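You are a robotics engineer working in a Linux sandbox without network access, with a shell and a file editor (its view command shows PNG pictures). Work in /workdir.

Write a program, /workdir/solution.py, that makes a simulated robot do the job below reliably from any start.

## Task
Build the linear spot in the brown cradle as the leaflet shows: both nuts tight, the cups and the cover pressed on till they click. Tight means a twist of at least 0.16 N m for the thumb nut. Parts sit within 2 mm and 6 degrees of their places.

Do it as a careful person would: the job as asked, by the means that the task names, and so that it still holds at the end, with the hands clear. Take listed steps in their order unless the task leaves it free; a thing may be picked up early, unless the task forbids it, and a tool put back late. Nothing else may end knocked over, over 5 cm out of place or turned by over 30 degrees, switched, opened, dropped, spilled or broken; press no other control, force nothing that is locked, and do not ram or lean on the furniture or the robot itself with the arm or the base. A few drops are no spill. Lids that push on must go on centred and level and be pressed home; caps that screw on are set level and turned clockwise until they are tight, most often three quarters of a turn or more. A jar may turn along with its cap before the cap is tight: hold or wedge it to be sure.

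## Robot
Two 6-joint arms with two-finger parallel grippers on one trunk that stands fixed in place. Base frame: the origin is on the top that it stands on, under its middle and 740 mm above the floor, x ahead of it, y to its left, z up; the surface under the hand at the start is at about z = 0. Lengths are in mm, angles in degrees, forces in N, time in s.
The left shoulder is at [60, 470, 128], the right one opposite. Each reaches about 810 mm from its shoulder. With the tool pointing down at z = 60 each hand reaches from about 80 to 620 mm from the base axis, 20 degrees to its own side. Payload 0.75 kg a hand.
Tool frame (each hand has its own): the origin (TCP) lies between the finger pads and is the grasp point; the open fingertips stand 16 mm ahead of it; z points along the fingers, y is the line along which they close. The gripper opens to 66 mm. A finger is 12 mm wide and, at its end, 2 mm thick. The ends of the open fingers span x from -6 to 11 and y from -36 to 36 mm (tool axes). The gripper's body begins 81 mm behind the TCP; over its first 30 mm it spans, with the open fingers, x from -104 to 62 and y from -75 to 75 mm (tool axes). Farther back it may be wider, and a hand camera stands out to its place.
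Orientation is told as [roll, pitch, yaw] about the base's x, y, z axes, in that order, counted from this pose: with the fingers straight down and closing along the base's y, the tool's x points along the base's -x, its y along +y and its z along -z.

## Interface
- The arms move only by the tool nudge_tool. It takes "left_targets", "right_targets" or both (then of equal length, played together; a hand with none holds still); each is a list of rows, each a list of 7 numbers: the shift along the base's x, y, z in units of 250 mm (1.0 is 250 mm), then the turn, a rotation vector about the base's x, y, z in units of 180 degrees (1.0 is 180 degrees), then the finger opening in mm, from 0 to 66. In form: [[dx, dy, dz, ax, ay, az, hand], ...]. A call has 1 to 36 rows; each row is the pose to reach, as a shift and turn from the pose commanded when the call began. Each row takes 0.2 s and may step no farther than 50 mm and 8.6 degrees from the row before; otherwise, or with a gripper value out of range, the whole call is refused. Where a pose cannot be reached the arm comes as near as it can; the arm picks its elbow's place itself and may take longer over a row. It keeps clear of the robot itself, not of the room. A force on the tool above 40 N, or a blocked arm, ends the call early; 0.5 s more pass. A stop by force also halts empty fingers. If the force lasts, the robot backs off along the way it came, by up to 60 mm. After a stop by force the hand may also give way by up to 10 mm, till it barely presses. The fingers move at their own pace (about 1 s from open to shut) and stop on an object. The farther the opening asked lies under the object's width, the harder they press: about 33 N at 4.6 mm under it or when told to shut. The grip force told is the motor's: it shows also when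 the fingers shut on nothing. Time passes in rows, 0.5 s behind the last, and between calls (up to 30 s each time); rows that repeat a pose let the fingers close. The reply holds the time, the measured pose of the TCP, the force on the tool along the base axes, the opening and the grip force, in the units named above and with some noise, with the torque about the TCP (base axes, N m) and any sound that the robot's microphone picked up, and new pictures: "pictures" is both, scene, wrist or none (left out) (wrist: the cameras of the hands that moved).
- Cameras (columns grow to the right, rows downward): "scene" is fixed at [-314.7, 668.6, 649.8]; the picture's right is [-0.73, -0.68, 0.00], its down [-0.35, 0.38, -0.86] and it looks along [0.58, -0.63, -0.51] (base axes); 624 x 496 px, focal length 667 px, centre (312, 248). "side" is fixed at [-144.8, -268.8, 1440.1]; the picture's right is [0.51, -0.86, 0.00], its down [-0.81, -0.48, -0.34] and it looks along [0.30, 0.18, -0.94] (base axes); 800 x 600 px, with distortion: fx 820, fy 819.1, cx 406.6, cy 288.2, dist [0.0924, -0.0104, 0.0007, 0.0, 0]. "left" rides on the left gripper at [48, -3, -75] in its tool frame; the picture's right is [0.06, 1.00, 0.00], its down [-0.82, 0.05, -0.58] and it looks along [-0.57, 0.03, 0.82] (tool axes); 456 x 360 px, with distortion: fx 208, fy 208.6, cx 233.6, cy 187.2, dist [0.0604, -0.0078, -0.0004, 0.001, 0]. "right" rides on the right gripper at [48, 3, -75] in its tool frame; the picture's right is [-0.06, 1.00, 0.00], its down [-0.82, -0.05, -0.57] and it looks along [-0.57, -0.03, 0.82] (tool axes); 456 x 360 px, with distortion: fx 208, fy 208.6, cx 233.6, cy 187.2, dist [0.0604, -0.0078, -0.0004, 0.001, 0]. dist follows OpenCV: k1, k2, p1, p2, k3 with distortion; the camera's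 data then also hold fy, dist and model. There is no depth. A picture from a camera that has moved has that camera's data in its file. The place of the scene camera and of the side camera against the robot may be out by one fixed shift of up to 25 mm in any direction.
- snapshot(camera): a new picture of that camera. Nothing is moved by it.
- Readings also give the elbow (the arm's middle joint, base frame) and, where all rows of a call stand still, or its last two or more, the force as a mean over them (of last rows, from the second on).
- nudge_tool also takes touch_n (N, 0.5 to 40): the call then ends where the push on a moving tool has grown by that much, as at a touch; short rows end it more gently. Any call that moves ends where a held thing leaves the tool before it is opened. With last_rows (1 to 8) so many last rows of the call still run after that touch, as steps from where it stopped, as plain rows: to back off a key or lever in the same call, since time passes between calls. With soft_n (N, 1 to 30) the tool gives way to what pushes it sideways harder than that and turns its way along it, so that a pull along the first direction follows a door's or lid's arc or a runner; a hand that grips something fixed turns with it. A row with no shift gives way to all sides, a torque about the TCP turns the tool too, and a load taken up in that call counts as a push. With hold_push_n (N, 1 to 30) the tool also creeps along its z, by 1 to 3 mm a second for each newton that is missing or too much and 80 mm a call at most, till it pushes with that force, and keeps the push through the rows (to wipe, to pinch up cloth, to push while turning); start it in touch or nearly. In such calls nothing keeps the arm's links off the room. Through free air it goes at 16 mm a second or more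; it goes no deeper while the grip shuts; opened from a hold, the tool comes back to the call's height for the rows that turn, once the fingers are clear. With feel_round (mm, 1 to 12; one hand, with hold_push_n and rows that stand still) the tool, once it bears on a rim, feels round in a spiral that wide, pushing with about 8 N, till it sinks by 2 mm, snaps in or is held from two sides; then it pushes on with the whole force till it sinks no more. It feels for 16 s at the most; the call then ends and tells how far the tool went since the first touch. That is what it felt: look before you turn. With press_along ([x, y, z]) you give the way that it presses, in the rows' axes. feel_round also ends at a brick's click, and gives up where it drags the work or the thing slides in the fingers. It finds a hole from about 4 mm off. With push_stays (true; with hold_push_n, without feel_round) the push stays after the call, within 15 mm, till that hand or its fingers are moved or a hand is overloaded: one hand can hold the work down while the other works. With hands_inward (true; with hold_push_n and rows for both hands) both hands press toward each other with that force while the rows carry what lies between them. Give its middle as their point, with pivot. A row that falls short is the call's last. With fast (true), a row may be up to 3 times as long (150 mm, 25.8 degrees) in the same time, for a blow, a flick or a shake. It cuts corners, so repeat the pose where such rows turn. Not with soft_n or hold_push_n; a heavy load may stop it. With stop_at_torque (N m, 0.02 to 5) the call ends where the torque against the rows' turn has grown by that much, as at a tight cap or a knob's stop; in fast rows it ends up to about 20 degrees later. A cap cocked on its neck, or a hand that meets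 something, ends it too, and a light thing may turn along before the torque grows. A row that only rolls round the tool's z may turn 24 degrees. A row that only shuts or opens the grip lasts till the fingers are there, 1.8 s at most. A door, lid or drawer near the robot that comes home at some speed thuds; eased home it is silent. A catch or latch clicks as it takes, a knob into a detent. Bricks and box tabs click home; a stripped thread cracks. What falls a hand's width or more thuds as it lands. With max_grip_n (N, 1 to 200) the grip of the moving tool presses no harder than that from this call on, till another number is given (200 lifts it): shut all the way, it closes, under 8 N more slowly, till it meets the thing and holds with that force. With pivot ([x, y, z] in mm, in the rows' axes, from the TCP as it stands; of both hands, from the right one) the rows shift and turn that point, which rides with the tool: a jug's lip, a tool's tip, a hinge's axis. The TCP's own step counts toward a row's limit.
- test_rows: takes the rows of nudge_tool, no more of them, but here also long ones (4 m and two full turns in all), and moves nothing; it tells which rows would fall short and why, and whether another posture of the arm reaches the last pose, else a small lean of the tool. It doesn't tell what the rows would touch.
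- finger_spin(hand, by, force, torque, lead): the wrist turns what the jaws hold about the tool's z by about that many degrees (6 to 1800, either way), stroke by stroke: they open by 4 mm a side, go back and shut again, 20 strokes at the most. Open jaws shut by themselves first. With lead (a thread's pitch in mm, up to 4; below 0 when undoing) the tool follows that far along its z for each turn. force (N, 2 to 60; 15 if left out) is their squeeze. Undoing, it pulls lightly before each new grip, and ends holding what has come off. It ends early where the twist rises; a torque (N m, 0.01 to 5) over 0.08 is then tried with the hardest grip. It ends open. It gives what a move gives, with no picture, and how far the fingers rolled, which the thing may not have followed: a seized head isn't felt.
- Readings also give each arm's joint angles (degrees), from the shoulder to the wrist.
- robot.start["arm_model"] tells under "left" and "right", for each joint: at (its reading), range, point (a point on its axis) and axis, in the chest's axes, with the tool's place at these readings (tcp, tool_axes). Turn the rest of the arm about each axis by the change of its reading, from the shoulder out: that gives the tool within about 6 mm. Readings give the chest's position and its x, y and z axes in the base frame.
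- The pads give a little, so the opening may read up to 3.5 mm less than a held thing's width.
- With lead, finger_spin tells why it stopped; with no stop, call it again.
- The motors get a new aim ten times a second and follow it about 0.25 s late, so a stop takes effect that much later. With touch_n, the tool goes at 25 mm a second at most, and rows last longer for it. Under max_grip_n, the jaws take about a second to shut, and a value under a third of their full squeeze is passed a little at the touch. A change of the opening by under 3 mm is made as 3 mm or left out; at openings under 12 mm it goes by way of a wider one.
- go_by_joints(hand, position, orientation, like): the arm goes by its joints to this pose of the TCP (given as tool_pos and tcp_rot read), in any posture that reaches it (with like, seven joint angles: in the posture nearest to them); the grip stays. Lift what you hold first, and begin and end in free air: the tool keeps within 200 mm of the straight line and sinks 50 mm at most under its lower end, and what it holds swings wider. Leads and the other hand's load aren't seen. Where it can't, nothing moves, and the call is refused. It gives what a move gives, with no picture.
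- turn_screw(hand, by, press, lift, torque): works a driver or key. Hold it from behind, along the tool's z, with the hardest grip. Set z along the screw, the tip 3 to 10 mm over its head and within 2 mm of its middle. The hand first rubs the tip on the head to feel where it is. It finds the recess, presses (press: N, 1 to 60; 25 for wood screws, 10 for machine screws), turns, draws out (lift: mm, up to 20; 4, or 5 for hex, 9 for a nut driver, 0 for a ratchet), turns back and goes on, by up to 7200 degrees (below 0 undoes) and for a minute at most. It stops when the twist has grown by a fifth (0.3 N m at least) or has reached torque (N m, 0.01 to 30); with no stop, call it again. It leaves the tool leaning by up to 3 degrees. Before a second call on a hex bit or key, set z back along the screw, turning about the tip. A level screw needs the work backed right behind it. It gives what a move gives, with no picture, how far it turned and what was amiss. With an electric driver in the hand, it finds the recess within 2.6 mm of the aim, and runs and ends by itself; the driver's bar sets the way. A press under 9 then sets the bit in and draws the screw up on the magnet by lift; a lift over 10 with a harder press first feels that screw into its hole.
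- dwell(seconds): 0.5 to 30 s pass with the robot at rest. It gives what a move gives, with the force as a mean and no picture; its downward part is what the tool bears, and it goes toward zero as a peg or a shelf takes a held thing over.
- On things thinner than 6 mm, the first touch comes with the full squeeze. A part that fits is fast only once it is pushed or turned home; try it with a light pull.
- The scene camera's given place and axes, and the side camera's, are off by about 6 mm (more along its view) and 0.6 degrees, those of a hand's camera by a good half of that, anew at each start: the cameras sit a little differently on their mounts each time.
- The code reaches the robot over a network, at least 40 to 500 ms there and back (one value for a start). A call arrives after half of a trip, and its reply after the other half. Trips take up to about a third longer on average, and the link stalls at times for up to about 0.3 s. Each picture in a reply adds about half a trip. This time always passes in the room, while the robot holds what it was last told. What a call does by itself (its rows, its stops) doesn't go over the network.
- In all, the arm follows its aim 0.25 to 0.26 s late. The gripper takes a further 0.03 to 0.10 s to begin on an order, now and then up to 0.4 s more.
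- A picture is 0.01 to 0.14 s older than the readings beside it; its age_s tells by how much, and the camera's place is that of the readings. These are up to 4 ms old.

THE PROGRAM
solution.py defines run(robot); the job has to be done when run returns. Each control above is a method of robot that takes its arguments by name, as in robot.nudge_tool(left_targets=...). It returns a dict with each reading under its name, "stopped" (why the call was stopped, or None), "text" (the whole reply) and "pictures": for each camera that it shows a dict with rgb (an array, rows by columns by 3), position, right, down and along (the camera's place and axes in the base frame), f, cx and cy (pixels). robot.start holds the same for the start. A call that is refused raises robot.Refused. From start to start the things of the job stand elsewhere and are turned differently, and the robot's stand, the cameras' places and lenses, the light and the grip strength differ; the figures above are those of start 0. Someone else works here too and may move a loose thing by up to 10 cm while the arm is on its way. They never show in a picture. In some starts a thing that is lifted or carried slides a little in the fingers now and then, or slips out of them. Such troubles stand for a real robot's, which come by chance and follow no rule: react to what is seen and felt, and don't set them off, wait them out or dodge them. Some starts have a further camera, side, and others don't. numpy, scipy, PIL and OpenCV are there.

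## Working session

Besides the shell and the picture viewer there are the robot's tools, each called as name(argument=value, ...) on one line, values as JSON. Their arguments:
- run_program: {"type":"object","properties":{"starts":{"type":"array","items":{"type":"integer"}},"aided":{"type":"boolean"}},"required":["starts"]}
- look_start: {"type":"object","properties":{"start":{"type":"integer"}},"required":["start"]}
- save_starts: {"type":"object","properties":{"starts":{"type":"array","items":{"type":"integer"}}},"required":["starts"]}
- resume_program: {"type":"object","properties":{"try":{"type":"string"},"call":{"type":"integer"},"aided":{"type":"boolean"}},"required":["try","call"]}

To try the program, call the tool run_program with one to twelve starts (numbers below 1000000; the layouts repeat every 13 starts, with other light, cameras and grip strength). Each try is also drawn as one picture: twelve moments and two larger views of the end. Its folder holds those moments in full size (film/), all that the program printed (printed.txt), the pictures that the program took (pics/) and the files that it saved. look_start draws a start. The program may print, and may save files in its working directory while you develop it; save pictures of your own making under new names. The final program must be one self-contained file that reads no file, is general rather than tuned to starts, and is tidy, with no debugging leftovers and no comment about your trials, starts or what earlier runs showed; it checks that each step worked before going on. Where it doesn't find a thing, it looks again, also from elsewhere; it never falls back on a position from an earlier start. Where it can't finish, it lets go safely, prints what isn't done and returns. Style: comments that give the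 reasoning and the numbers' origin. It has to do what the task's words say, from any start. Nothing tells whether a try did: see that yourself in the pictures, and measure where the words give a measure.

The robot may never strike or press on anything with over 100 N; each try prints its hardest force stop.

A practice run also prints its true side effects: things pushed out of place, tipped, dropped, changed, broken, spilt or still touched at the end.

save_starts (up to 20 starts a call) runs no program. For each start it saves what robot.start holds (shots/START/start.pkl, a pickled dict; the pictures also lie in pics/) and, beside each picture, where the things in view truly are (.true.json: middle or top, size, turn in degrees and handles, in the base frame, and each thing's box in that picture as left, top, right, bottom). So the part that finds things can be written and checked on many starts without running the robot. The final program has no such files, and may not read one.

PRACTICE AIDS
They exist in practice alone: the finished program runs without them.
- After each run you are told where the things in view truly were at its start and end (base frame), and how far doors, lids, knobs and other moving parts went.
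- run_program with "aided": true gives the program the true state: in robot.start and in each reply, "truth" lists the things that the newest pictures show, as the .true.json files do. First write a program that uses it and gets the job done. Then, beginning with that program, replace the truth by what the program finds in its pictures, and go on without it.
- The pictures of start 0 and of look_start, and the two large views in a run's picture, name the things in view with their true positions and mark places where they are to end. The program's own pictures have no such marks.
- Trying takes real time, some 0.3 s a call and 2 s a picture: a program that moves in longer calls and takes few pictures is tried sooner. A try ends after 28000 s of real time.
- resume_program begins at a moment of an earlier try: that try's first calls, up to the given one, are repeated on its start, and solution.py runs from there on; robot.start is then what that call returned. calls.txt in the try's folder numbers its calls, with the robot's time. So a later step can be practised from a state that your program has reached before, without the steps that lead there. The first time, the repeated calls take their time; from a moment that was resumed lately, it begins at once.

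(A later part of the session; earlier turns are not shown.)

```bash
cd /workdir/dev; cat src/a_geom.py src/b_vision.py
```

```text
import collections
import copy
import itertools
import math

import cv2
import numpy as np
from scipy.optimize import linear_sum_assignment
from scipy.spatial.transform import Rotation

# --------------------------------------------------------------------------------------
# Rigid poses: 4 x 4 matrices in mm. A twist is (shift in mm, rotation vector in radians).
# --------------------------------------------------------------------------------------
DEG = math.pi / 180
UP = np.array([0.0, 0.0, 1.0])


def unit(v):
    v = np.asarray(v, float)
    return v / np.maximum(np.linalg.norm(v, axis=-1, keepdims=True), 1e-12)


def wrap(angle, period=2 * math.pi):
    return (angle + period / 2) % period - period / 2


def shift(x, y=0.0, z=0.0):
    pose = np.eye(4)
    pose[:3, 3] = x if np.ndim(x) else (x, y, z)
    return pose


def turn(axis, angle):
    i, j = {'x': (1, 2), 'y': (2, 0), 'z': (0, 1)}[axis]
    pose = np.eye(4)
    pose[i, i] = pose[j, j] = math.cos(angle)
    pose[j, i] = math.sin(angle)
    pose[i, j] = -pose[j, i]
    return pose


def lying(x, y, yaw, z=0.0):
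    return shift(x, y, z) @ turn('z', yaw)


def yaw_of(pose):
    return math.atan2(pose[1, 0], pose[0, 0])


def inverse(pose):
    out = np.eye(4)
    out[:3, :3] = pose[:3, :3].T
    out[:3, 3] = -out[:3, :3] @ pose[:3, 3]
    return out


def carry(pose, points):
    return np.asarray(points, float) @ pose[:3, :3].T + pose[:3, 3]


def from_twist(twist):
    pose = shift(twist[:3])
    pose[:3, :3] = cv2.Rodrigues(np.array(twist[3:], float))[0]
    return pose


def to_twist(pose):
    return np.r_[pose[:3, 3], Rotation.from_matrix(pose[:3, :3]).as_rotvec()]


def difference(a, b):
    """The shift of the origin and the turn, in the outer axes, that take pose b to pose a."""
    return np.r_[a[:3, 3] - b[:3, 3], to_twist(a @ inverse(b))[3:]]


def adjoint(pose):
    """Turns a twist in the pose's own axes into the same motion in the outer axes."""
    rot = pose[:3, :3]
    out = np.kron(np.eye(2), rot)
    out[:3, 3:] = np.cross(pose[:3, 3], rot.T).T
    return out


def spread(mm, degrees):
    """Covariance of a pose from its standard errors, one for all axes or one for each."""
    return np.diag(np.r_[np.broadcast_to(mm, 3), np.broadcast_to(degrees, 3) * DEG] ** 2)


# --------------------------------------------------------------------------------------
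# Shapes: the edges that a part shows and the solids with which it hides others.
# --------------------------------------------------------------------------------------
class Shape:
    """Each edge sample holds its point, its tangent, the two faces that meet there (as vectors
    across them), the radius by which the edge is rounded, and a weight."""

    def __init__(self):
        self.edges = np.zeros((0, 14))
        self.walls = []                     # upright cylinders: x, y, z0, z1, radius, weight
        self.solids = []                    # pose, half sizes, is it round

    def _add(self, points, tangents, face_a, face_b, radius, weight):
        ones = np.ones((len(points), 1))
        rows = np.hstack([points, ones * tangents, ones * face_a, ones * face_b,
                          ones * radius, ones * weight])
        self.edges = np.vstack([self.edges, rows])
        return self

    def line(self, a, b, face_a, face_b, radius=0.0, weight=1.0):
        a, b = np.array(a, float), np.array(b, float)
        length = np.linalg.norm(b - a)
        # Corners blur, so the samples keep off them; long edges need fewer per mm.
        count = max(1, int(1.9 * length ** 0.62 - 1.3))
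        margin = min(0.35, 1.3 / length)
        at = margin + (1 - 2 * margin) * (np.arange(count)[:, None] + 0.5) / count
        return self._add(a + at * (b - a), (b - a) / length, face_a, face_b, radius, weight)

    def ring(self, centre, radius, flat, wall, rounded=0.0, weight=1.0):
        """A level circle. Its flat face runs `flat` mm outward, its wall `wall` mm upward."""
        count = int(10.3 + 2.1 * radius)
        angle = (np.arange(count) + 0.5) * 2 * math.pi / count
        out = np.c_[np.cos(angle), np.sin(angle), np.zeros(count)]
        points = centre + out * (radius + np.sign(flat) * rounded) + UP * np.sign(wall) * rounded
        return self._add(points, np.cross(UP, out), out * flat, UP * wall, rounded, weight)

    def outline_of(self, x0, x1, y0, y1, z, flat, wall, rounded=0.0, weight=1.0):
        """A level rectangle, with faces as for a ring."""
        grow = np.sign(flat) * rounded
        z = z + np.sign(wall) * rounded
        corners = np.array([[x0 - grow, y0 - grow, z], [x1 + grow, y0 - grow, z],
                            [x1 + grow, y1 + grow, z], [x0 - grow, y1 + grow, z]])
        for a, b in zip(corners, np.roll(corners, -1, 0)):
            self.line(a, b, np.cross(unit(b - a), UP) * flat, UP * wall, rounded, weight)
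        return self

    def solid(self, x0, x1, y0, y1, z0, z1, is_round=False):
        low, high = np.array([x0, y0, z0], float), np.array([x1, y1, z1], float)
        self.solids.append((shift((low + high) / 2), (high - low) / 2, is_round))
        return self

    def box(self, x0, x1, y0, y1, z0, z1, rounded=0.0, top=1.0, foot=0.5, upright=0.5):
        width, height = min(x1 - x0, y1 - y0), z1 - z0
        self.outline_of(x0, x1, y0, y1, z1, -width, -height, rounded, top)
        if foot:
            self.outline_of(x0, x1, y0, y1, z0, -width, height, rounded, foot)
        if upright and height > 5:
            for x, dx in ((x0 + rounded, x1 - x0), (x1 - rounded, x0 - x1)):
                for y, dy in ((y0 + rounded, y1 - y0), (y1 - rounded, y0 - y1)):
                    self.line((x, y, z0), (x, y, z1), (dx, 0, 0), (0, dy, 0), rounded, upright)
        r = rounded
        return self.solid(x0 + r, x1 - r, y0 + r, y1 - r, z0 + r, z1 - r)

    def post(self, x, y, radius, z0, z1, rounded=0.0, top=1.0, foot=0.5, wall=1.0):
        if top:
            self.ring((x, y, z1), radius, -radius, z0 - z1, rounded, top)
        if foot:
            self.ring((x, y, z0), radius, -radius, z1 - z0, rounded, foot)
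        if wall:
            self.walls.append((x, y, z0, z1, radius, wall))
        r = radius - rounded
        return self.solid(x - r, x + r, y - r, y + r, z0 + rounded, z1 - rounded, True)

    def join(self, other, pose=np.eye(4), weight=1.0):
        """Adds another upright shape; with no weight it only hides things."""
        if weight:
            rows = other.edges.copy()
            rows[:, :12] = (rows[:, :12].reshape(-1, 3) @ pose[:3, :3].T).reshape(-1, 12)
            rows[:, :3] += pose[:3, 3]
            rows[:, 13] *= weight
            self.edges = np.vstack([self.edges, rows])
            for x, y, z0, z1, radius, wall in other.walls:
                x, y, z = carry(pose, (x, y, z0))
                self.walls.append((x, y, z, z + z1 - z0, radius, wall * weight))
        self.solids += [(pose @ at, half, is_round) for at, half, is_round in other.solids]
        return self

    def distance(self, points):
        """From each point to the nearest solid; below zero inside one."""
        nearest = np.full(points.shape[:-1], np.inf)
        for pose, half, is_round in self.solids:
            out = np.abs((points - pose[:3, 3]) @ pose[:3, :3])
            if is_round:
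                out[..., 0] = np.hypot(out[..., 0], out[..., 1])
                out[..., 1] = -np.inf
            out -= half
            gap = np.sqrt((np.maximum(out, 0) ** 2).sum(-1)) + np.minimum(out.max(-1), 0)
            nearest = np.minimum(nearest, gap)
        return nearest

    def hides(self, points, eye, grow=-0.15):
        """Which points lie behind a solid, with the solids grown by so many mm."""
        hidden = np.zeros(len(points), bool)
        for pose, half, is_round in self.solids:
            start = (points - pose[:3, 3]) @ pose[:3, :3]
            way = (eye - points) @ pose[:3, :3] + 1e-9
            half = np.maximum(half + grow, 0.01)
            near, far = (-half - start) / way, (half - start) / way
            enter, leave = np.minimum(near, far).max(1), np.maximum(near, far).min(1)
            if is_round:
                a = (way[:, :2] ** 2).sum(1)
                b = (way[:, :2] * start[:, :2]).sum(1)
                root = b * b - a * ((start[:, :2] ** 2).sum(1) - half[0] ** 2)
                root = np.sqrt(np.maximum(root, 0))
                enter, leave = np.maximum(enter, (-b - root) / a), np.minimum(leave, (root - b) / a)
            hidden |= np.maximum(enter, 0) < np.minimum(leave, 1)
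        return hidden

    def facing(self, eye):
        """The edge samples for one eye: points, tangents, the way across them, how far the two
        faces run that way, and weights. Rounded edges show only where they are the outline."""
        rows = [self.edges]
        for x, y, z0, z1, radius, weight in self.walls:
            toward = math.atan2(eye[1] - y, eye[0] - x)
            graze = math.acos(min(1.0, radius / max(math.hypot(eye[0] - x, eye[1] - y), 1e-6)))
            count = max(1, int((z1 - z0) / 2.3))
            for angle in (toward + graze, toward - graze):
                out = np.array([math.cos(angle), math.sin(angle), 0.0]) * radius
                wall = np.tile(np.r_[out + (x, y, 0), UP, -out, -out, 0.0, weight], (count, 1))
                wall[:, 2] = z0 + (z1 - z0) * (np.arange(count) + 0.5) / count
                rows.append(wall)
        rows = np.vstack(rows)
        points, tangents, radius = rows[:, :3], rows[:, 3:6], rows[:, 12]
        across = np.cross(tangents, unit(eye - points))
        weights = rows[:, 13] * (np.linalg.norm(across, axis=1) > 0.25)
        across = unit(across)
        across *= np.where((across * rows[:, 6:9]).sum(1) < 0, -1.0, 1.0)[:, None]
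        runs = np.c_[(across * rows[:, 6:9]).sum(1), (across * rows[:, 9:12]).sum(1)]
        crease = runs[:, 1] < 0
        points = points - across * (radius * ~crease)[:, None]
        return points, tangents, across, runs, weights * ~(crease & (radius > 0))


# --------------------------------------------------------------------------------------
# Pictures and the fitting of shapes to them.
# --------------------------------------------------------------------------------------
def disc(radius):
    return cv2.getStructuringElement(cv2.MORPH_ELLIPSE, (2 * radius + 1,) * 2)


class Picture:
    def __init__(self, data):
        self.rgb = np.asarray(data['rgb'], np.float32)
        self.height, self.width = self.rgb.shape[:2]
        self.focal = np.array([data['f'], data.get('fy', data['f'])], float)
        self.centre = np.array([data['cx'], data['cy']], float) - 0.5       # to array indices
        self.dist = np.array(data.get('dist', np.zeros(5)), float)
        self.told = shift(np.array(data['position'], float))
        axes = np.array([data['right'], data['down'], data['along']], float).T
        self.told[:3, :3] = Rotation.from_matrix(axes).as_matrix()
        self.pose = self.told
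        self.clear = np.ones((self.height, self.width), bool)

    def project(self, points):
        """Pixels of points in the camera's axes, by OpenCV's lens model."""
        flat = points[..., :2] / np.maximum(points[..., 2:], 1e-3)
        x, y = flat[..., 0], flat[..., 1]
        r2 = np.minimum(x * x + y * y, 3.5)         # the polynomial folds back beyond the corners
        k1, k2, p1, p2, k3 = self.dist
        radial = 1 + r2 * (k1 + r2 * (k2 + r2 * k3))
        bent = np.stack([x * radial + 2 * p1 * x * y + p2 * (r2 + 2 * x * x),
                         y * radial + 2 * p2 * x * y + p1 * (r2 + 2 * y * y)], -1)
        return np.where(points[..., 2:] > 5, np.clip(bent * self.focal + self.centre, -1e4, 1e4), -1e4)

    def shows(self, pixels, border=3):
        x, y = np.round(pixels[..., 0]).astype(int), np.round(pixels[..., 1]).astype(int)
        inside = (x >= border) & (y >= border) & (x < self.width - border) & (y < self.height - border)
        return inside & self.clear[np.where(inside, y, 0), np.where(inside, x, 0)]

    def mask(self, points, margin):
        """Marks the hull of some points (in the camera's axes) as not to be used."""
        pixels = np.round(self.project(points[points[:, 2] > 5.1])).astype(np.int32)
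        if len(pixels):
            covered = np.zeros((self.height, self.width), np.uint8)
            cv2.fillConvexPoly(covered, cv2.convexHull(pixels), 1)
            self.clear &= cv2.dilate(covered, disc(margin)) == 0

    def sample(self, pixels, image=None):
        image = self.rgb if image is None else image
        return cv2.remap(image, pixels.astype(np.float32), None, cv2.INTER_CUBIC,
                         borderMode=cv2.BORDER_REPLICATE)


class Marks:
    """The edge samples of a shape that a picture should show, and the edges found near them."""
    STEP = 0.5
    PIXEL_ERROR = 0.5       # per sample; neighbours err together, so above the bare noise

    def __init__(self, picture, seen, shape, cover=None):
        self.picture = picture
        eye = inverse(seen)[:3, 3]
        points, tangents, across, runs, weights = shape.facing(eye)
        pixels = picture.project(carry(seen, points))
        index = np.nonzero((weights > 0) & picture.shows(pixels))[0]
        hidden = shape.hides(points[index], eye)
        if cover is not None:
            hidden |= cover.hides(points[index], eye, 1.5)
        index = index[~hidden]
        points, pixels, runs = points[index], pixels[index], runs[index]
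        along = unit(picture.project(carry(seen, points + 0.1 * tangents[index])) - pixels)
        normals = np.c_[-along[:, 1], along[:, 0]]
        gain = ((picture.project(carry(seen, points + 0.1 * across[index])) - pixels) * normals).sum(1) / 0.1
        normals *= np.where(gain < 0, -1.0, 1.0)[:, None]
        # A face seen nearly edge-on merges with its neighbour's edge: creases beside it are
        # dropped and outlines count for less.
        narrow = np.abs(runs * gain[:, None]).min(1) < 2.0
        weights = weights[index] * np.where(narrow, 0.4 * (runs[:, 1] >= 0), 1.0)
        keep = weights > 0
        self.index, self.points, self.pixels = index[keep], points[keep], pixels[keep]
        self.normals, self.weights = normals[keep], weights[keep]
        # Blur and bevels make a whole shape look a little larger or smaller, which would else be
        # taken for distance. The swell counts in standard errors: 0.15 pixels and 0.15 mm.
        self.swell, self.swelling = 0.0, (0.15 + 0.15 * np.abs(gain[keep])) * (runs[keep, 1] >= 0)

    def search(self, reach):
        """Finds the colour steps within so many pixels across each sample."""
        offsets = np.arange(-reach - 1, reach + 1.01, self.STEP)
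        along = np.c_[self.normals[:, 1], -self.normals[:, 0]][:, None]
        line = self.pixels[:, None] + offsets[None, :, None] * self.normals[:, None]
        profile = sum(self.picture.sample(line + k * along) for k in (-0.8, 0, 0.8)) / 3
        # Steps count against the local brightness, so that dark parts weigh like bright ones.
        step = np.linalg.norm(profile[:, 2:] - profile[:, :-2], axis=2)
        strength = step / (profile[:, 1:-1].mean(2) + 40)
        before, here, after = step[:, :-2], step[:, 1:-1], step[:, 2:]
        peak = (here > before) & (here >= after) & self.picture.shows(line[:, 2:-2], 2)
        self.offsets = offsets[2:-2] + self.STEP * 0.5 * (before - after) / np.minimum(before - 2 * here + after, -1e-6)
        strength = strength[:, 1:-1] * peak
        self.strength = strength * (strength > 0.06)

    def match(self, seen, scale):
        """Residuals to the likeliest step of each sample, and how far to trust them."""
        moved = ((self.picture.project(carry(seen, self.points)) - self.pixels) * self.normals).sum(1)
        gaps = self.offsets - (moved + self.swell * self.swelling)[:, None]
        merit = self.strength / (self.strength + 0.25) * np.exp(-0.5 * (gaps / (1.5 * scale + 0.5)) ** 2)
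        rows, best = np.arange(len(gaps)), merit.argmax(1)
        gap, strength = gaps[rows, best], self.strength[rows, best]
        trust = strength ** 2 / (strength ** 2 + 0.15 ** 2) / (1 + (gap / scale) ** 2) ** 2
        return np.where(strength > 0, gap, 0.0), np.where(strength > 0, trust, 0.0)

    def evidence(self, seen, scale):
        """Normal equations for the shape's twist, and the weight of the samples that fit."""
        gap, trust = self.match(seen, scale)
        slopes = np.c_[self.slopes(seen), self.swelling]
        weighted = slopes.T * (trust * self.weights / self.PIXEL_ERROR ** 2)
        info, push = weighted @ slopes, weighted @ gap
        info[6, 6] += 1
        push[6] -= self.swell
        self.swell = np.clip(self.swell + push[6] / info[6, 6], -2.5, 2.5)
        share = info[:6, 6] / info[6, 6]
        return (info[:6, :6] - np.outer(share, info[6, :6]), push[:6] - share * push[6],
                self.weights @ ((np.abs(gap) < 0.9) & (trust > 0.03)))

    def slopes(self, seen):
        """Pixels across the edge for each unit of the shape's own twist."""
        local = carry(seen, self.points)
        pull = self.normals * self.picture.focal / local[:, 2:]
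        pull = np.c_[pull, -(pull * local[:, :2]).sum(1) / local[:, 2]] @ seen[:3, :3]
        return np.c_[pull, np.cross(self.points, pull)]


class Fit:
    """Fits a shape's pose to pictures. `views` are pairs of a picture and its camera's pose in
    the frame of `guess`; `doubt` is the guess's covariance; `cover` (in that frame) hides."""

    def __init__(self, views, shape, guess, doubt, reaches=(5, 2.5, 1.5), cover=None):
        prior = np.linalg.inv(doubt)
        self.pose, self.info = guess, np.zeros((6, 6))
        self.count = self.score = 0.0
        for reach in reaches:
            hide = None if cover is None else Shape().join(cover, inverse(self.pose), 0)
            marks = [(Marks(picture, inverse(camera) @ self.pose, shape, hide), inverse(camera))
                     for picture, camera in views]
            marks = [(mark, eye) for mark, eye in marks if len(mark.points)]
            if not marks:
                break
            for mark, _ in marks:
                mark.search(reach + 1)
            for scale in np.geomspace(reach * 0.7, max(0.6, reach * 0.3), 5):
                self.info, push, found = map(sum, zip(*(mark.evidence(eye @ self.pose, scale)
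                                                        for mark, eye in marks)))
                push -= prior @ to_twist(inverse(guess) @ self.pose)
                self.pose = self.pose @ from_twist(np.linalg.solve(self.info + prior, push))
            self.count = sum(mark.weights.sum() for mark, _ in marks)
            self.score = found / self.count
        self.doubt = np.linalg.inv(self.info + prior)


def best_fit(views, shape, guesses, doubt, cover=None):
    """The fit from the first guess if it is good, else the best from all of them."""
    best = None
    for guess in guesses:
        fit = Fit(views, shape, guess, doubt, (5, 2.5, 1.5), cover)
        fit.score *= min(1.0, fit.count / 15)
        if best is None or fit.score > best.score + 0.04:
            best = fit
        if best.score > 0.85:
            break
    return best
```

```bash
cd /workdir/dev; cat src/c_arm.py src/d_parts.py src/e_calib.py
```

```text
# --------------------------------------------------------------------------------------
# The arm's geometry. Link lengths are those that reproduce the pose readings from the joint
# readings. The true arm differs from the read one by 18 constant errors, fitted anew in each run.
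# --------------------------------------------------------------------------------------
UPPER_ARM, FOREARM, HAND = np.array([59.55, 0.0, 300.0]), 300.0, 199.75
LINKS = (('z', shift(0)), ('y', shift(0)), ('y', shift(UPPER_ARM)),
         ('z', shift(0)), ('y', shift(0, 0, FOREARM)), ('z', shift(0, 0, HAND)))
FINGERS_DOWN = np.diag([-1.0, 1.0, -1.0, 1.0])
# Standard errors before any picture: shoulder pose, joint zeros, camera mount (task's figures).
ARM_DOUBT = np.r_[2, 2, 3, np.array([0.4, 0.4, 0.2, 1, 1, 1, 3, 3, 3]) * DEG, 4, 4, 4, [0.3 * DEG] * 3]

# A finger's outline, triangulated from the hand's camera (tool axes; y from the pad outward).
BLADE = np.array([(7.3, 2.2, 17.3), (7.3, 0.2, 17.3), (-2.3, 0.2, 16.5), (-20, 4.7, -40),
                  (-26, 6.3, -60), (25, 8, -50), (21, 21, -40)])
KNUCKLE = np.array([(20.5, 12, -36), (20.5, 45, -36), (25, 8, -50), (-26, 6.3, -60), (-26, 90, -60)])
# Balls (x, y, z, radius) that fill the gripper's body as the task gives it: rail, camera, housing, wrist.
BODY = np.array([(0, -52, -98, 27), (0, 0, -100, 36), (0, 52, -98, 27), (44, 0, -92, 20), (-45, 0, -108, 30),
                 (-78, 0, -108, 31), (-70, 0, -138, 33), (0, 0, -145, 45), (0, 0, -190, 45)], float)
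GLOBE = unit([(x, y, z) for x in range(-2, 3) for y in range(-2, 3) for z in range(-2, 3) if x or y or z])


def moved(pose, balls):
    return np.c_[carry(pose, balls[:, :3]), balls[:, 3]]


def finger_hulls(opening):
    """Blade and knuckle of each finger, with points along the edges since the lens bends them."""
    part = np.linspace(0, 1, 8)[:, None, None, None]
    hulls = [(corners + (0, opening / 2, 0)) * (1, sign, 1) for sign in (1, -1) for corners in (BLADE, KNUCKLE)]
    return [(hull[:, None] * part + hull[None] * (1 - part)).reshape(-1, 3) for hull in hulls]


def hand_balls(opening):
    """The blades' three long edges as points, the knuckles and the body as balls."""
    part = np.array([0, 0.1, 0.2, 0.35, 0.5, 0.7, 1])[:, None]
    finger = np.vstack([BLADE[a] + part * (BLADE[b] - BLADE[a]) for a, b in ((0, 6), (1, 5), (2, 3))])
    finger = np.vstack([np.c_[finger, np.zeros(len(finger))], (0, 22, -58, 24)]) + (0, opening / 2, 0, 0)
    return np.vstack([finger, finger * (1, -1, 1, 1), BODY])


def arm_balls(frames):
    """Base column, upper arm and forearm."""
    shoulder, elbow, wrist = (frames[joint][:3, 3] for joint in (1, 2, 4))
    links = ((shoulder * (1, 1, 0), shoulder, 80, 3), (shoulder, elbow, 62, 6), (elbow, wrist, 45, 7))
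    return np.vstack([np.c_[np.linspace(a, b, count), np.full(count, radius)] for a, b, radius, count in links])


class Kinematics:
    def __init__(self, side, start):
        self.side = side
        self.sign = 1 if side == 'left' else -1
        self.shoulder = np.array([60.0, 470.0 * self.sign, 128.0])
        self.errors = np.zeros(18)
        self.other = self.table_colour = None
        self.mount = inverse(self.read_pose(start)) @ Picture(start['pictures'][side]).told

    def read_pose(self, reply):
        pose = shift(np.array(reply[self.side + '_tool_pos'], float))
        pose[:3, :3] = Rotation.from_euler('xyz', reply[self.side + '_tcp_rot'], degrees=True).as_matrix()
        return pose @ FINGERS_DOWN

    def read_angles(self, reply, pose=None):
        """The joint readings are rounded to 0.1 degree, so the finer pose reading sharpens them.
        The third reading is a dummy joint; the left arm counts its upright axes backward."""
        angles = np.array(reply[self.side + '_joint angles'], float)[[0, 1, 3, 4, 5, 6]] * DEG
        angles = angles * [-self.sign, 1, 1, -self.sign, 1, -self.sign]
        frames = self.chain(angles, False)
        gap = difference(self.read_pose(reply) if pose is None else pose, frames[-1])
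        slopes = self.motions(frames, frames[-1][:3, 3])
        weighted = slopes.T @ np.linalg.inv(spread(0.1, 0.05))
        return angles + np.linalg.solve(weighted @ slopes + np.eye(6) / (0.05 * DEG) ** 2, weighted @ gap)

    def chain(self, angles, true=True):
        """The frames of the six joints; the last is the tool's."""
        pose, frames = shift(self.shoulder), []
        if true:
            pose, angles = pose @ from_twist(self.errors[:6]), angles + self.errors[6:12]
        for (axis, link), angle in zip(LINKS, angles):
            pose = pose @ link @ turn(axis, angle)
            frames.append(pose)
        return frames

    def angles_for(self, tool, true=True):
        """Joint readings at which the tool has that pose, elbow up."""
        base = shift(self.shoulder) @ from_twist(self.errors[:6] * true)
        tool = inverse(base) @ tool
        wrist = carry(tool, (0, 0, -HAND))
        upper, crook = np.linalg.norm(UPPER_ARM), math.atan2(UPPER_ARM[0], UPPER_ARM[2])
        bend = math.acos(np.clip((wrist @ wrist - upper ** 2 - FOREARM ** 2) / (2 * upper * FOREARM), -1, 1))
        waist = math.atan2(wrist[1], wrist[0])
        lean = (math.atan2(math.hypot(*wrist[:2]), wrist[2]) - crook
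                - math.atan2(FOREARM * math.sin(bend), upper + FOREARM * math.cos(bend)))
        rest = inverse(turn('z', waist) @ turn('y', lean + bend + crook)) @ tool
        angles = np.array([waist, lean, bend + crook, math.atan2(rest[1, 2], rest[0, 2]),
                           math.acos(np.clip(rest[2, 2], -1, 1)), math.atan2(rest[2, 1], -rest[2, 0])])
        return wrap(angles - self.errors[6:12] * true)

    @staticmethod
    def motions(frames, point):
        """For a unit of each joint (columns): the shift of a point on the hand, and the turn."""
        axes = np.array([frame[:3, 2 if axis == 'z' else 1] for frame, (axis, _) in zip(frames, LINKS)])
        return np.c_[np.cross(axes, point - np.array(frames)[:, :3, 3]), axes].T

    def camera_on_tool(self):
        return self.mount @ from_twist(self.errors[12:])

    def camera_motions(self, angles):
        """The twist of the hand's camera (base axes) for a unit of each of the 18 errors."""
        frames = self.chain(angles)
        return np.c_[adjoint(shift(self.shoulder)), self.motions(frames, np.zeros(3)),
                     adjoint(frames[-1] @ self.camera_on_tool())]


class HandPicture(Picture):
    """A picture by a hand's camera. It keeps the readings, so that its pose follows the calibration."""

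    def __init__(self, arm, reply):
        super().__init__(reply['pictures'][arm.side])
        read = arm.read_pose(reply)
        read[:3, :3] = (self.told @ inverse(arm.mount))[:3, :3]             # told with more digits
        self.arm, self.angles = arm, arm.read_angles(reply, read)
        self.readings = {name: value for name, value in reply.items() if name != 'pictures'}
        self.place()
        self.mask_robot()

    def place(self):
        self.tool = self.arm.chain(self.angles)[-1]
        self.pose = self.tool @ self.arm.camera_on_tool()

    def mask_robot(self):
        """Hides the own fingers and the other arm. An uncalibrated mount is up to 14 pixels off."""
        margin = 2 if self.arm.errors.any() else 14
        self.clear[:] = True
        for hull in finger_hulls(self.readings[self.arm.side + '_grip_width']):
            self.mask(carry(inverse(self.arm.camera_on_tool()), hull), margin)
        other = self.arm.other
        frames = other.chain(other.read_angles(self.readings))
        for hull in finger_hulls(self.readings[other.side + '_grip_width'])[::2]:
            self.mask(carry(inverse(self.pose) @ frames[-1], hull), margin)
        for *centre, radius in np.vstack([arm_balls(frames), moved(frames[-1], BODY)]):
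            self.mask(carry(inverse(self.pose), centre) + radius * GLOBE, 0)

    def likeness(self, kind):
        """0 to 1 for each pixel: how much its colour, set against the table's, is that of a kind."""
        smooth = cv2.GaussianBlur(self.rgb, (0, 0), 0.7)
        red, green, blue = cv2.split(np.log((smooth + 5) / (self.arm.table_colour + 5)).astype(np.float32))
        mean, width = TINTS[kind]
        square = sum(((value - m) / w) ** 2 for value, m, w in zip((green, red - green, green - blue), mean, width))
        return 1 / (1 + square ** 2)


# --------------------------------------------------------------------------------------
# The parts. Sizes were measured in close pictures. Each frame has its origin at the middle of
# the underside and its x along the part.
# --------------------------------------------------------------------------------------
PLATE_TOP = 10.0


def plate_shape(top, foot):
    return Shape().box(-145, 145, -40, 50, 0, PLATE_TOP, 2.0, top=top, foot=foot, upright=0)


def with_stops(shape):
    def stop(half, inner, outer):
        block = Shape().line((-half, outer, 18), (half, outer, 18), (0, -6, 0), (0, 0, -8))
        for x in (-half, half):
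            block.line((x, inner, 18), (x, outer, 18), (-x, 0, 0), (0, 0, -8))
        return block.solid(-half, half, inner, outer, PLATE_TOP, 18)

    for angle in (0, math.pi):
        shape.join(stop(14, 115.5, 121.5), turn('z', angle + math.pi / 2))
        for x in (-85, 85):
            shape.join(stop(12, 20.5, 26.5), turn('z', angle) @ shift(x))
    return shape


def with_letters(shape):
    """The straight strokes of the print on the plate."""
    for x in (69.02, 61.19, 57.78, 51.86, 48.40, 30.49, 9.18, -11.64, -48.02, -56.53, -64.35):
        for side in (-0.92, 0.92):
            shape.line((x + side, 37, PLATE_TOP), (x + side, 45.8, PLATE_TOP), (-2 * side, 0, 0), (4 * side, 0, 0), 0, 0.5)
    bars = {45.8: ((64, 70), (42.5, 49), (-54.3, -47.5), (-62.3, -56), (-70.2, -64)),
            37.0: ((42.7, 49), (-15.5, -8), (-54, -47.5), (3.5, 9.5), (25, 31), (-32.5, -27))}
    for y, spans in bars.items():
        inward = 1.5 * np.sign(41.4 - y)
        for x0, x1 in spans:
            shape.line((x0, y, PLATE_TOP), (x1, y, PLATE_TOP), (0, inward, 0), (0, -3 * inward, 0))
    return shape


STUDS, CELLS, TABS = (-98, 98), (-64, -32, 0, 32, 64), (-127.2, 127.2)


def sink_shape():
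    """The fins hide the foot's edge. The studs' tapered tips, the ledges and the tabs have little contrast."""
    shape = Shape().box(-113, 113, -17.8, 17.8, 0, 29.7, foot=0, upright=0.3)
    for stud, angle in zip(STUDS, (0, math.pi)):
        shape.post(stud, 0, 2.5, 30, 52.5, top=0, foot=0.2)
        end = Shape().box(110, 135.2, -11, 11, 11.5, 14.5, top=0.3, foot=0, upright=0)
        shape.join(end.box(126, 128.5, -5.8, 5.8, 14.5, 29, top=0.5, foot=0, upright=0.5), turn('z', angle))
    return shape


def drilled(shape, places, radius, height, weight=1.0):
    """The lower rim shows through a hole, which the solid would hide: only the upper one counts."""
    for x in places:
        shape.ring((x, 0, height), radius, 5, -height, 0, weight)
    return shape


def strip_shape():
    shape = drilled(Shape().box(-110, 110, -15, 15, 0, 1.6, foot=0), STUDS, 3.75, 1.6)
    for x in CELLS:
        shape.outline_of(x - 4, x + 4, -4, 4, 2.4, -2, -0.8, 0, 0.3)
    return shape


def cup_shape():
    """A tube whose wall is rounded off toward a thin rim."""
    shape = Shape().post(0, 0, 13.85, 0, 17.8, top=0).ring((0, 0, 20.4), 13.85, -1.8, -20, 2.6)
    return shape.post(0, 0, 12.1, 0, 20.4, top=0, foot=0, wall=0).ring((0, 0, 20.4), 12.1, 1.8, -20, 0, 0.5)


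def clip_shape():
    """The frame is that of the orange body; the wire loop points along +x."""
    shape = Shape().box(-6.4, 6.4, -11, 11, 0, 16, 0.4)
    return shape.outline_of(-2.1, 2.1, -6.6, 6.6, 16, 4, -16).solid(6.4, 33, -7.5, 7.5, 1, 3)


SHAPES = {
    'cradle': with_letters(with_stops(plate_shape(0.15, 0))),      # the bevel blurs the outline
    'rails': Shape().box(229, 241, -62, 62, 0, 14).box(369, 381, -62, 62, 0, 14),    # in the cradle's frame
    'leaflet': Shape().box(0, 2, -211, 211, 0, 298, top=0.5, foot=1.0, upright=1.0),
    'sink': sink_shape(),
    'bar': drilled(Shape().box(-110, 110, -15, 15, 0, 4), STUDS, 3.7, 4),
    'strip': strip_shape(),
    'carrier': drilled(drilled(Shape().box(-110, 110, -16, 16, 0, 8), STUDS, 3.5, 8), CELLS, 8.34, 8),
    'nut': drilled(Shape().post(0, 0, 11.0, 2.5, 14, top=0).ring((0, 0, 14), 10.5, -7, -2), [0], 3.25, 14),
    'lens': Shape().post(0, 0, 10.3, 6, 15).post(0, 0, 7.6, 0, 6, top=0, foot=0.3, wall=0.3),
    'cup': cup_shape(),
    'clip': clip_shape(),
    'cover': drilled(Shape().box(-116.5, 116.5, -21.5, 21.5, 0, 38, 0.5), CELLS, 14.7, 38),
}
# The leaflet is an A3 board; its frame lies in its lower edge, with z up its face and x behind it.
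LEAFLET_LEAN, LEAFLET_FOOT = 30.3 * DEG, 4.4
SIZES = {'sink': (226, 36, 30), 'bar': (220, 30, 4), 'strip': (220, 30, 1.6), 'carrier': (220, 32, 8),
         'nut': (22, 22, 14), 'lens': (20.6, 20.6, 15), 'cup': (27.6, 27.6, 20), 'clip': (12.8, 22, 16),
         'cover': (233, 43, 38), 'cradle': (290, 90, PLATE_TOP)}
ROUND, FLAT = ('nut', 'lens', 'cup'), ('bar', 'strip', 'carrier')
# Colour against the table's, in logarithms (brightness, red over green, green over blue): the
# mean and the spread. Metal and gloss vary much in brightness.
TINTS = {'cradle': ((-0.35, 0.40, 0.24), (0.35, 0.13, 0.13)), 'sink': ((0.0, 0.11, -0.09), (0.8, 0.11, 0.075)),
         'bar': ((0.05, 0.50, 0.44), (0.7, 0.2, 0.16)), 'strip': ((0.07, -0.50, 0.32), (0.5, 0.28, 0.2)),
         'carrier': ((0.65, 0.09, 0.02), (0.3, 0.12, 0.1)), 'nut': ((0.15, 0.30, 0.95), (0.8, 0.22, 0.4)),
         'lens': ((0.47, 0.06, -0.05), (0.25, 0.1, 0.08)), 'cup': ((-1.8, 0.04, 0.0), (1.2, 0.3, 0.3)),
         'clip': ((-0.05, 0.66, 0.38), (0.6, 0.25, 0.3)), 'cover': ((0.62, 0.08, -0.02), (0.35, 0.12, 0.1))}


class Thing:
    def __init__(self, kind, pose, score=1.0):
        self.kind, self.pose, self.score, self.shape = kind, pose, score, SHAPES[kind]


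def gather(things, weight=0.0):
    shape = Shape()
    for thing in things:
        shape.join(thing.shape, thing.pose, weight)
    return shape


# --------------------------------------------------------------------------------------
# Calibration: the cradle and the parts lie level on the table, so pictures of them from many
# postures give both their places and each arm's errors.
# --------------------------------------------------------------------------------------
def plate_only(picture, cradle):
    """The picture reduced to the wooden patches on the plate's expected place, without stops,
    letters and thin rails."""
    patch = (cv2.GaussianBlur(picture.likeness('cradle'), (0, 0), 1.0) > 0.3).astype(np.uint8)
    outlines = cv2.findContours(cv2.morphologyEx(patch, cv2.MORPH_CLOSE, disc(4)),
                                cv2.RETR_EXTERNAL, cv2.CHAIN_APPROX_SIMPLE)[0]
    cv2.drawContours(patch, outlines, -1, 1, -1)
    labels = cv2.connectedComponents(cv2.morphologyEx(patch, cv2.MORPH_OPEN, disc(8)))[1]
    plate = [(x, y, PLATE_TOP) for x in range(-120, 121, 10) for y in (-20, 5, 30)]
    pixels = picture.project(carry(inverse(picture.pose) @ cradle.pose, plate))
    column, row = np.round(pixels[picture.shows(pixels)]).astype(int).T
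    votes = np.bincount(labels[row, column], minlength=2)[1:]
    patch = np.isin(labels, 1 + np.nonzero(votes > 2)[0]).astype(np.float32)
    plain = copy.copy(picture)
    plain.rgb = np.dstack([cv2.GaussianBlur(patch, (0, 0), 1.0) * 200] * 3)
    return plain


def calibrate(arms, pictures, cradle):
    """Uncalibrated, the cradle is up to 40 pixels off. Its patch, then its outline and stops, bring
    it within the 3 pixels in which no stroke of the print is mistaken for its neighbour."""
    for reaches in ((50, 30, 20, 10), (15, 8, 5)):
        adjust(arms, [(plate_only(picture, cradle), cradle, plate_shape(1, 1)) for picture in pictures], reaches)
        for picture in pictures:
            picture.place()
            picture.mask_robot()
    adjust(arms, [(picture, cradle, with_stops(plate_shape(1, 0))) for picture in pictures], (9, 6, 4, 2.5))
    return adjust(arms, [(picture, cradle, cradle.shape) for picture in pictures], (2.5, 1.5, 1.5))


def adjust(arms, sightings, reaches):
    """Gauss-Newton on the arms' errors and on each thing's x, y and yaw. A sighting is a picture,
    a thing and the shape to look for. Gives the share of the edges that were found."""
    things = list(dict.fromkeys(thing for _, thing, _ in sightings))
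    pictures = dict.fromkeys(picture for picture, _, _ in sightings)
    weak = np.r_[ARM_DOUBT, ARM_DOUBT, [100, 100, 1] * len(things)] ** -2.0
    for reach in reaches:
        marks = [(Marks(picture, inverse(picture.pose) @ thing.pose, shape), thing) for picture, thing, shape in sightings]
        marks = [(mark, thing) for mark, thing in marks if len(mark.points)]
        for mark, _ in marks:
            mark.search(reach + 1)
        for scale in np.geomspace(reach * 0.7, max(0.6, reach * 0.3), 4):
            normal, found = np.diag(weak), 0.0
            pull = -weak * np.r_[arms[0].errors, arms[1].errors, np.zeros(3 * len(things))]
            for mark, thing in marks:
                picture, to_thing = mark.picture, adjoint(inverse(thing.pose))
                info, push, fitting = mark.evidence(inverse(picture.pose) @ thing.pose, scale)
                # A picture is no better than its pose reading, however many edges it shows.
                at_tool = to_thing @ adjoint(picture.tool)
                soften = np.linalg.inv(np.eye(6) + info @ at_tool @ spread(0.12, 0.03) @ at_tool.T)
                slopes = np.zeros((6, len(weak)))
                first = 18 * arms.index(picture.arm)
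                slopes[:, first:first + 18] = -to_thing @ picture.arm.camera_motions(picture.angles)
                slopes[[0, 1, 5], 36 + 3 * things.index(thing) + np.arange(3)] = 1
                normal += slopes.T @ soften @ info @ slopes
                pull += slopes.T @ soften @ push
                found += fitting
            step = np.linalg.solve(normal, pull)
            arms[0].errors += step[:18]
            arms[1].errors += step[18:36]
            for thing, change in zip(things, step[36:].reshape(-1, 3)):
                thing.pose = thing.pose @ lying(*change)
            for picture in pictures:
                picture.place()
    return found / max(1.0, sum(mark.weights.sum() for mark, _ in marks))
```

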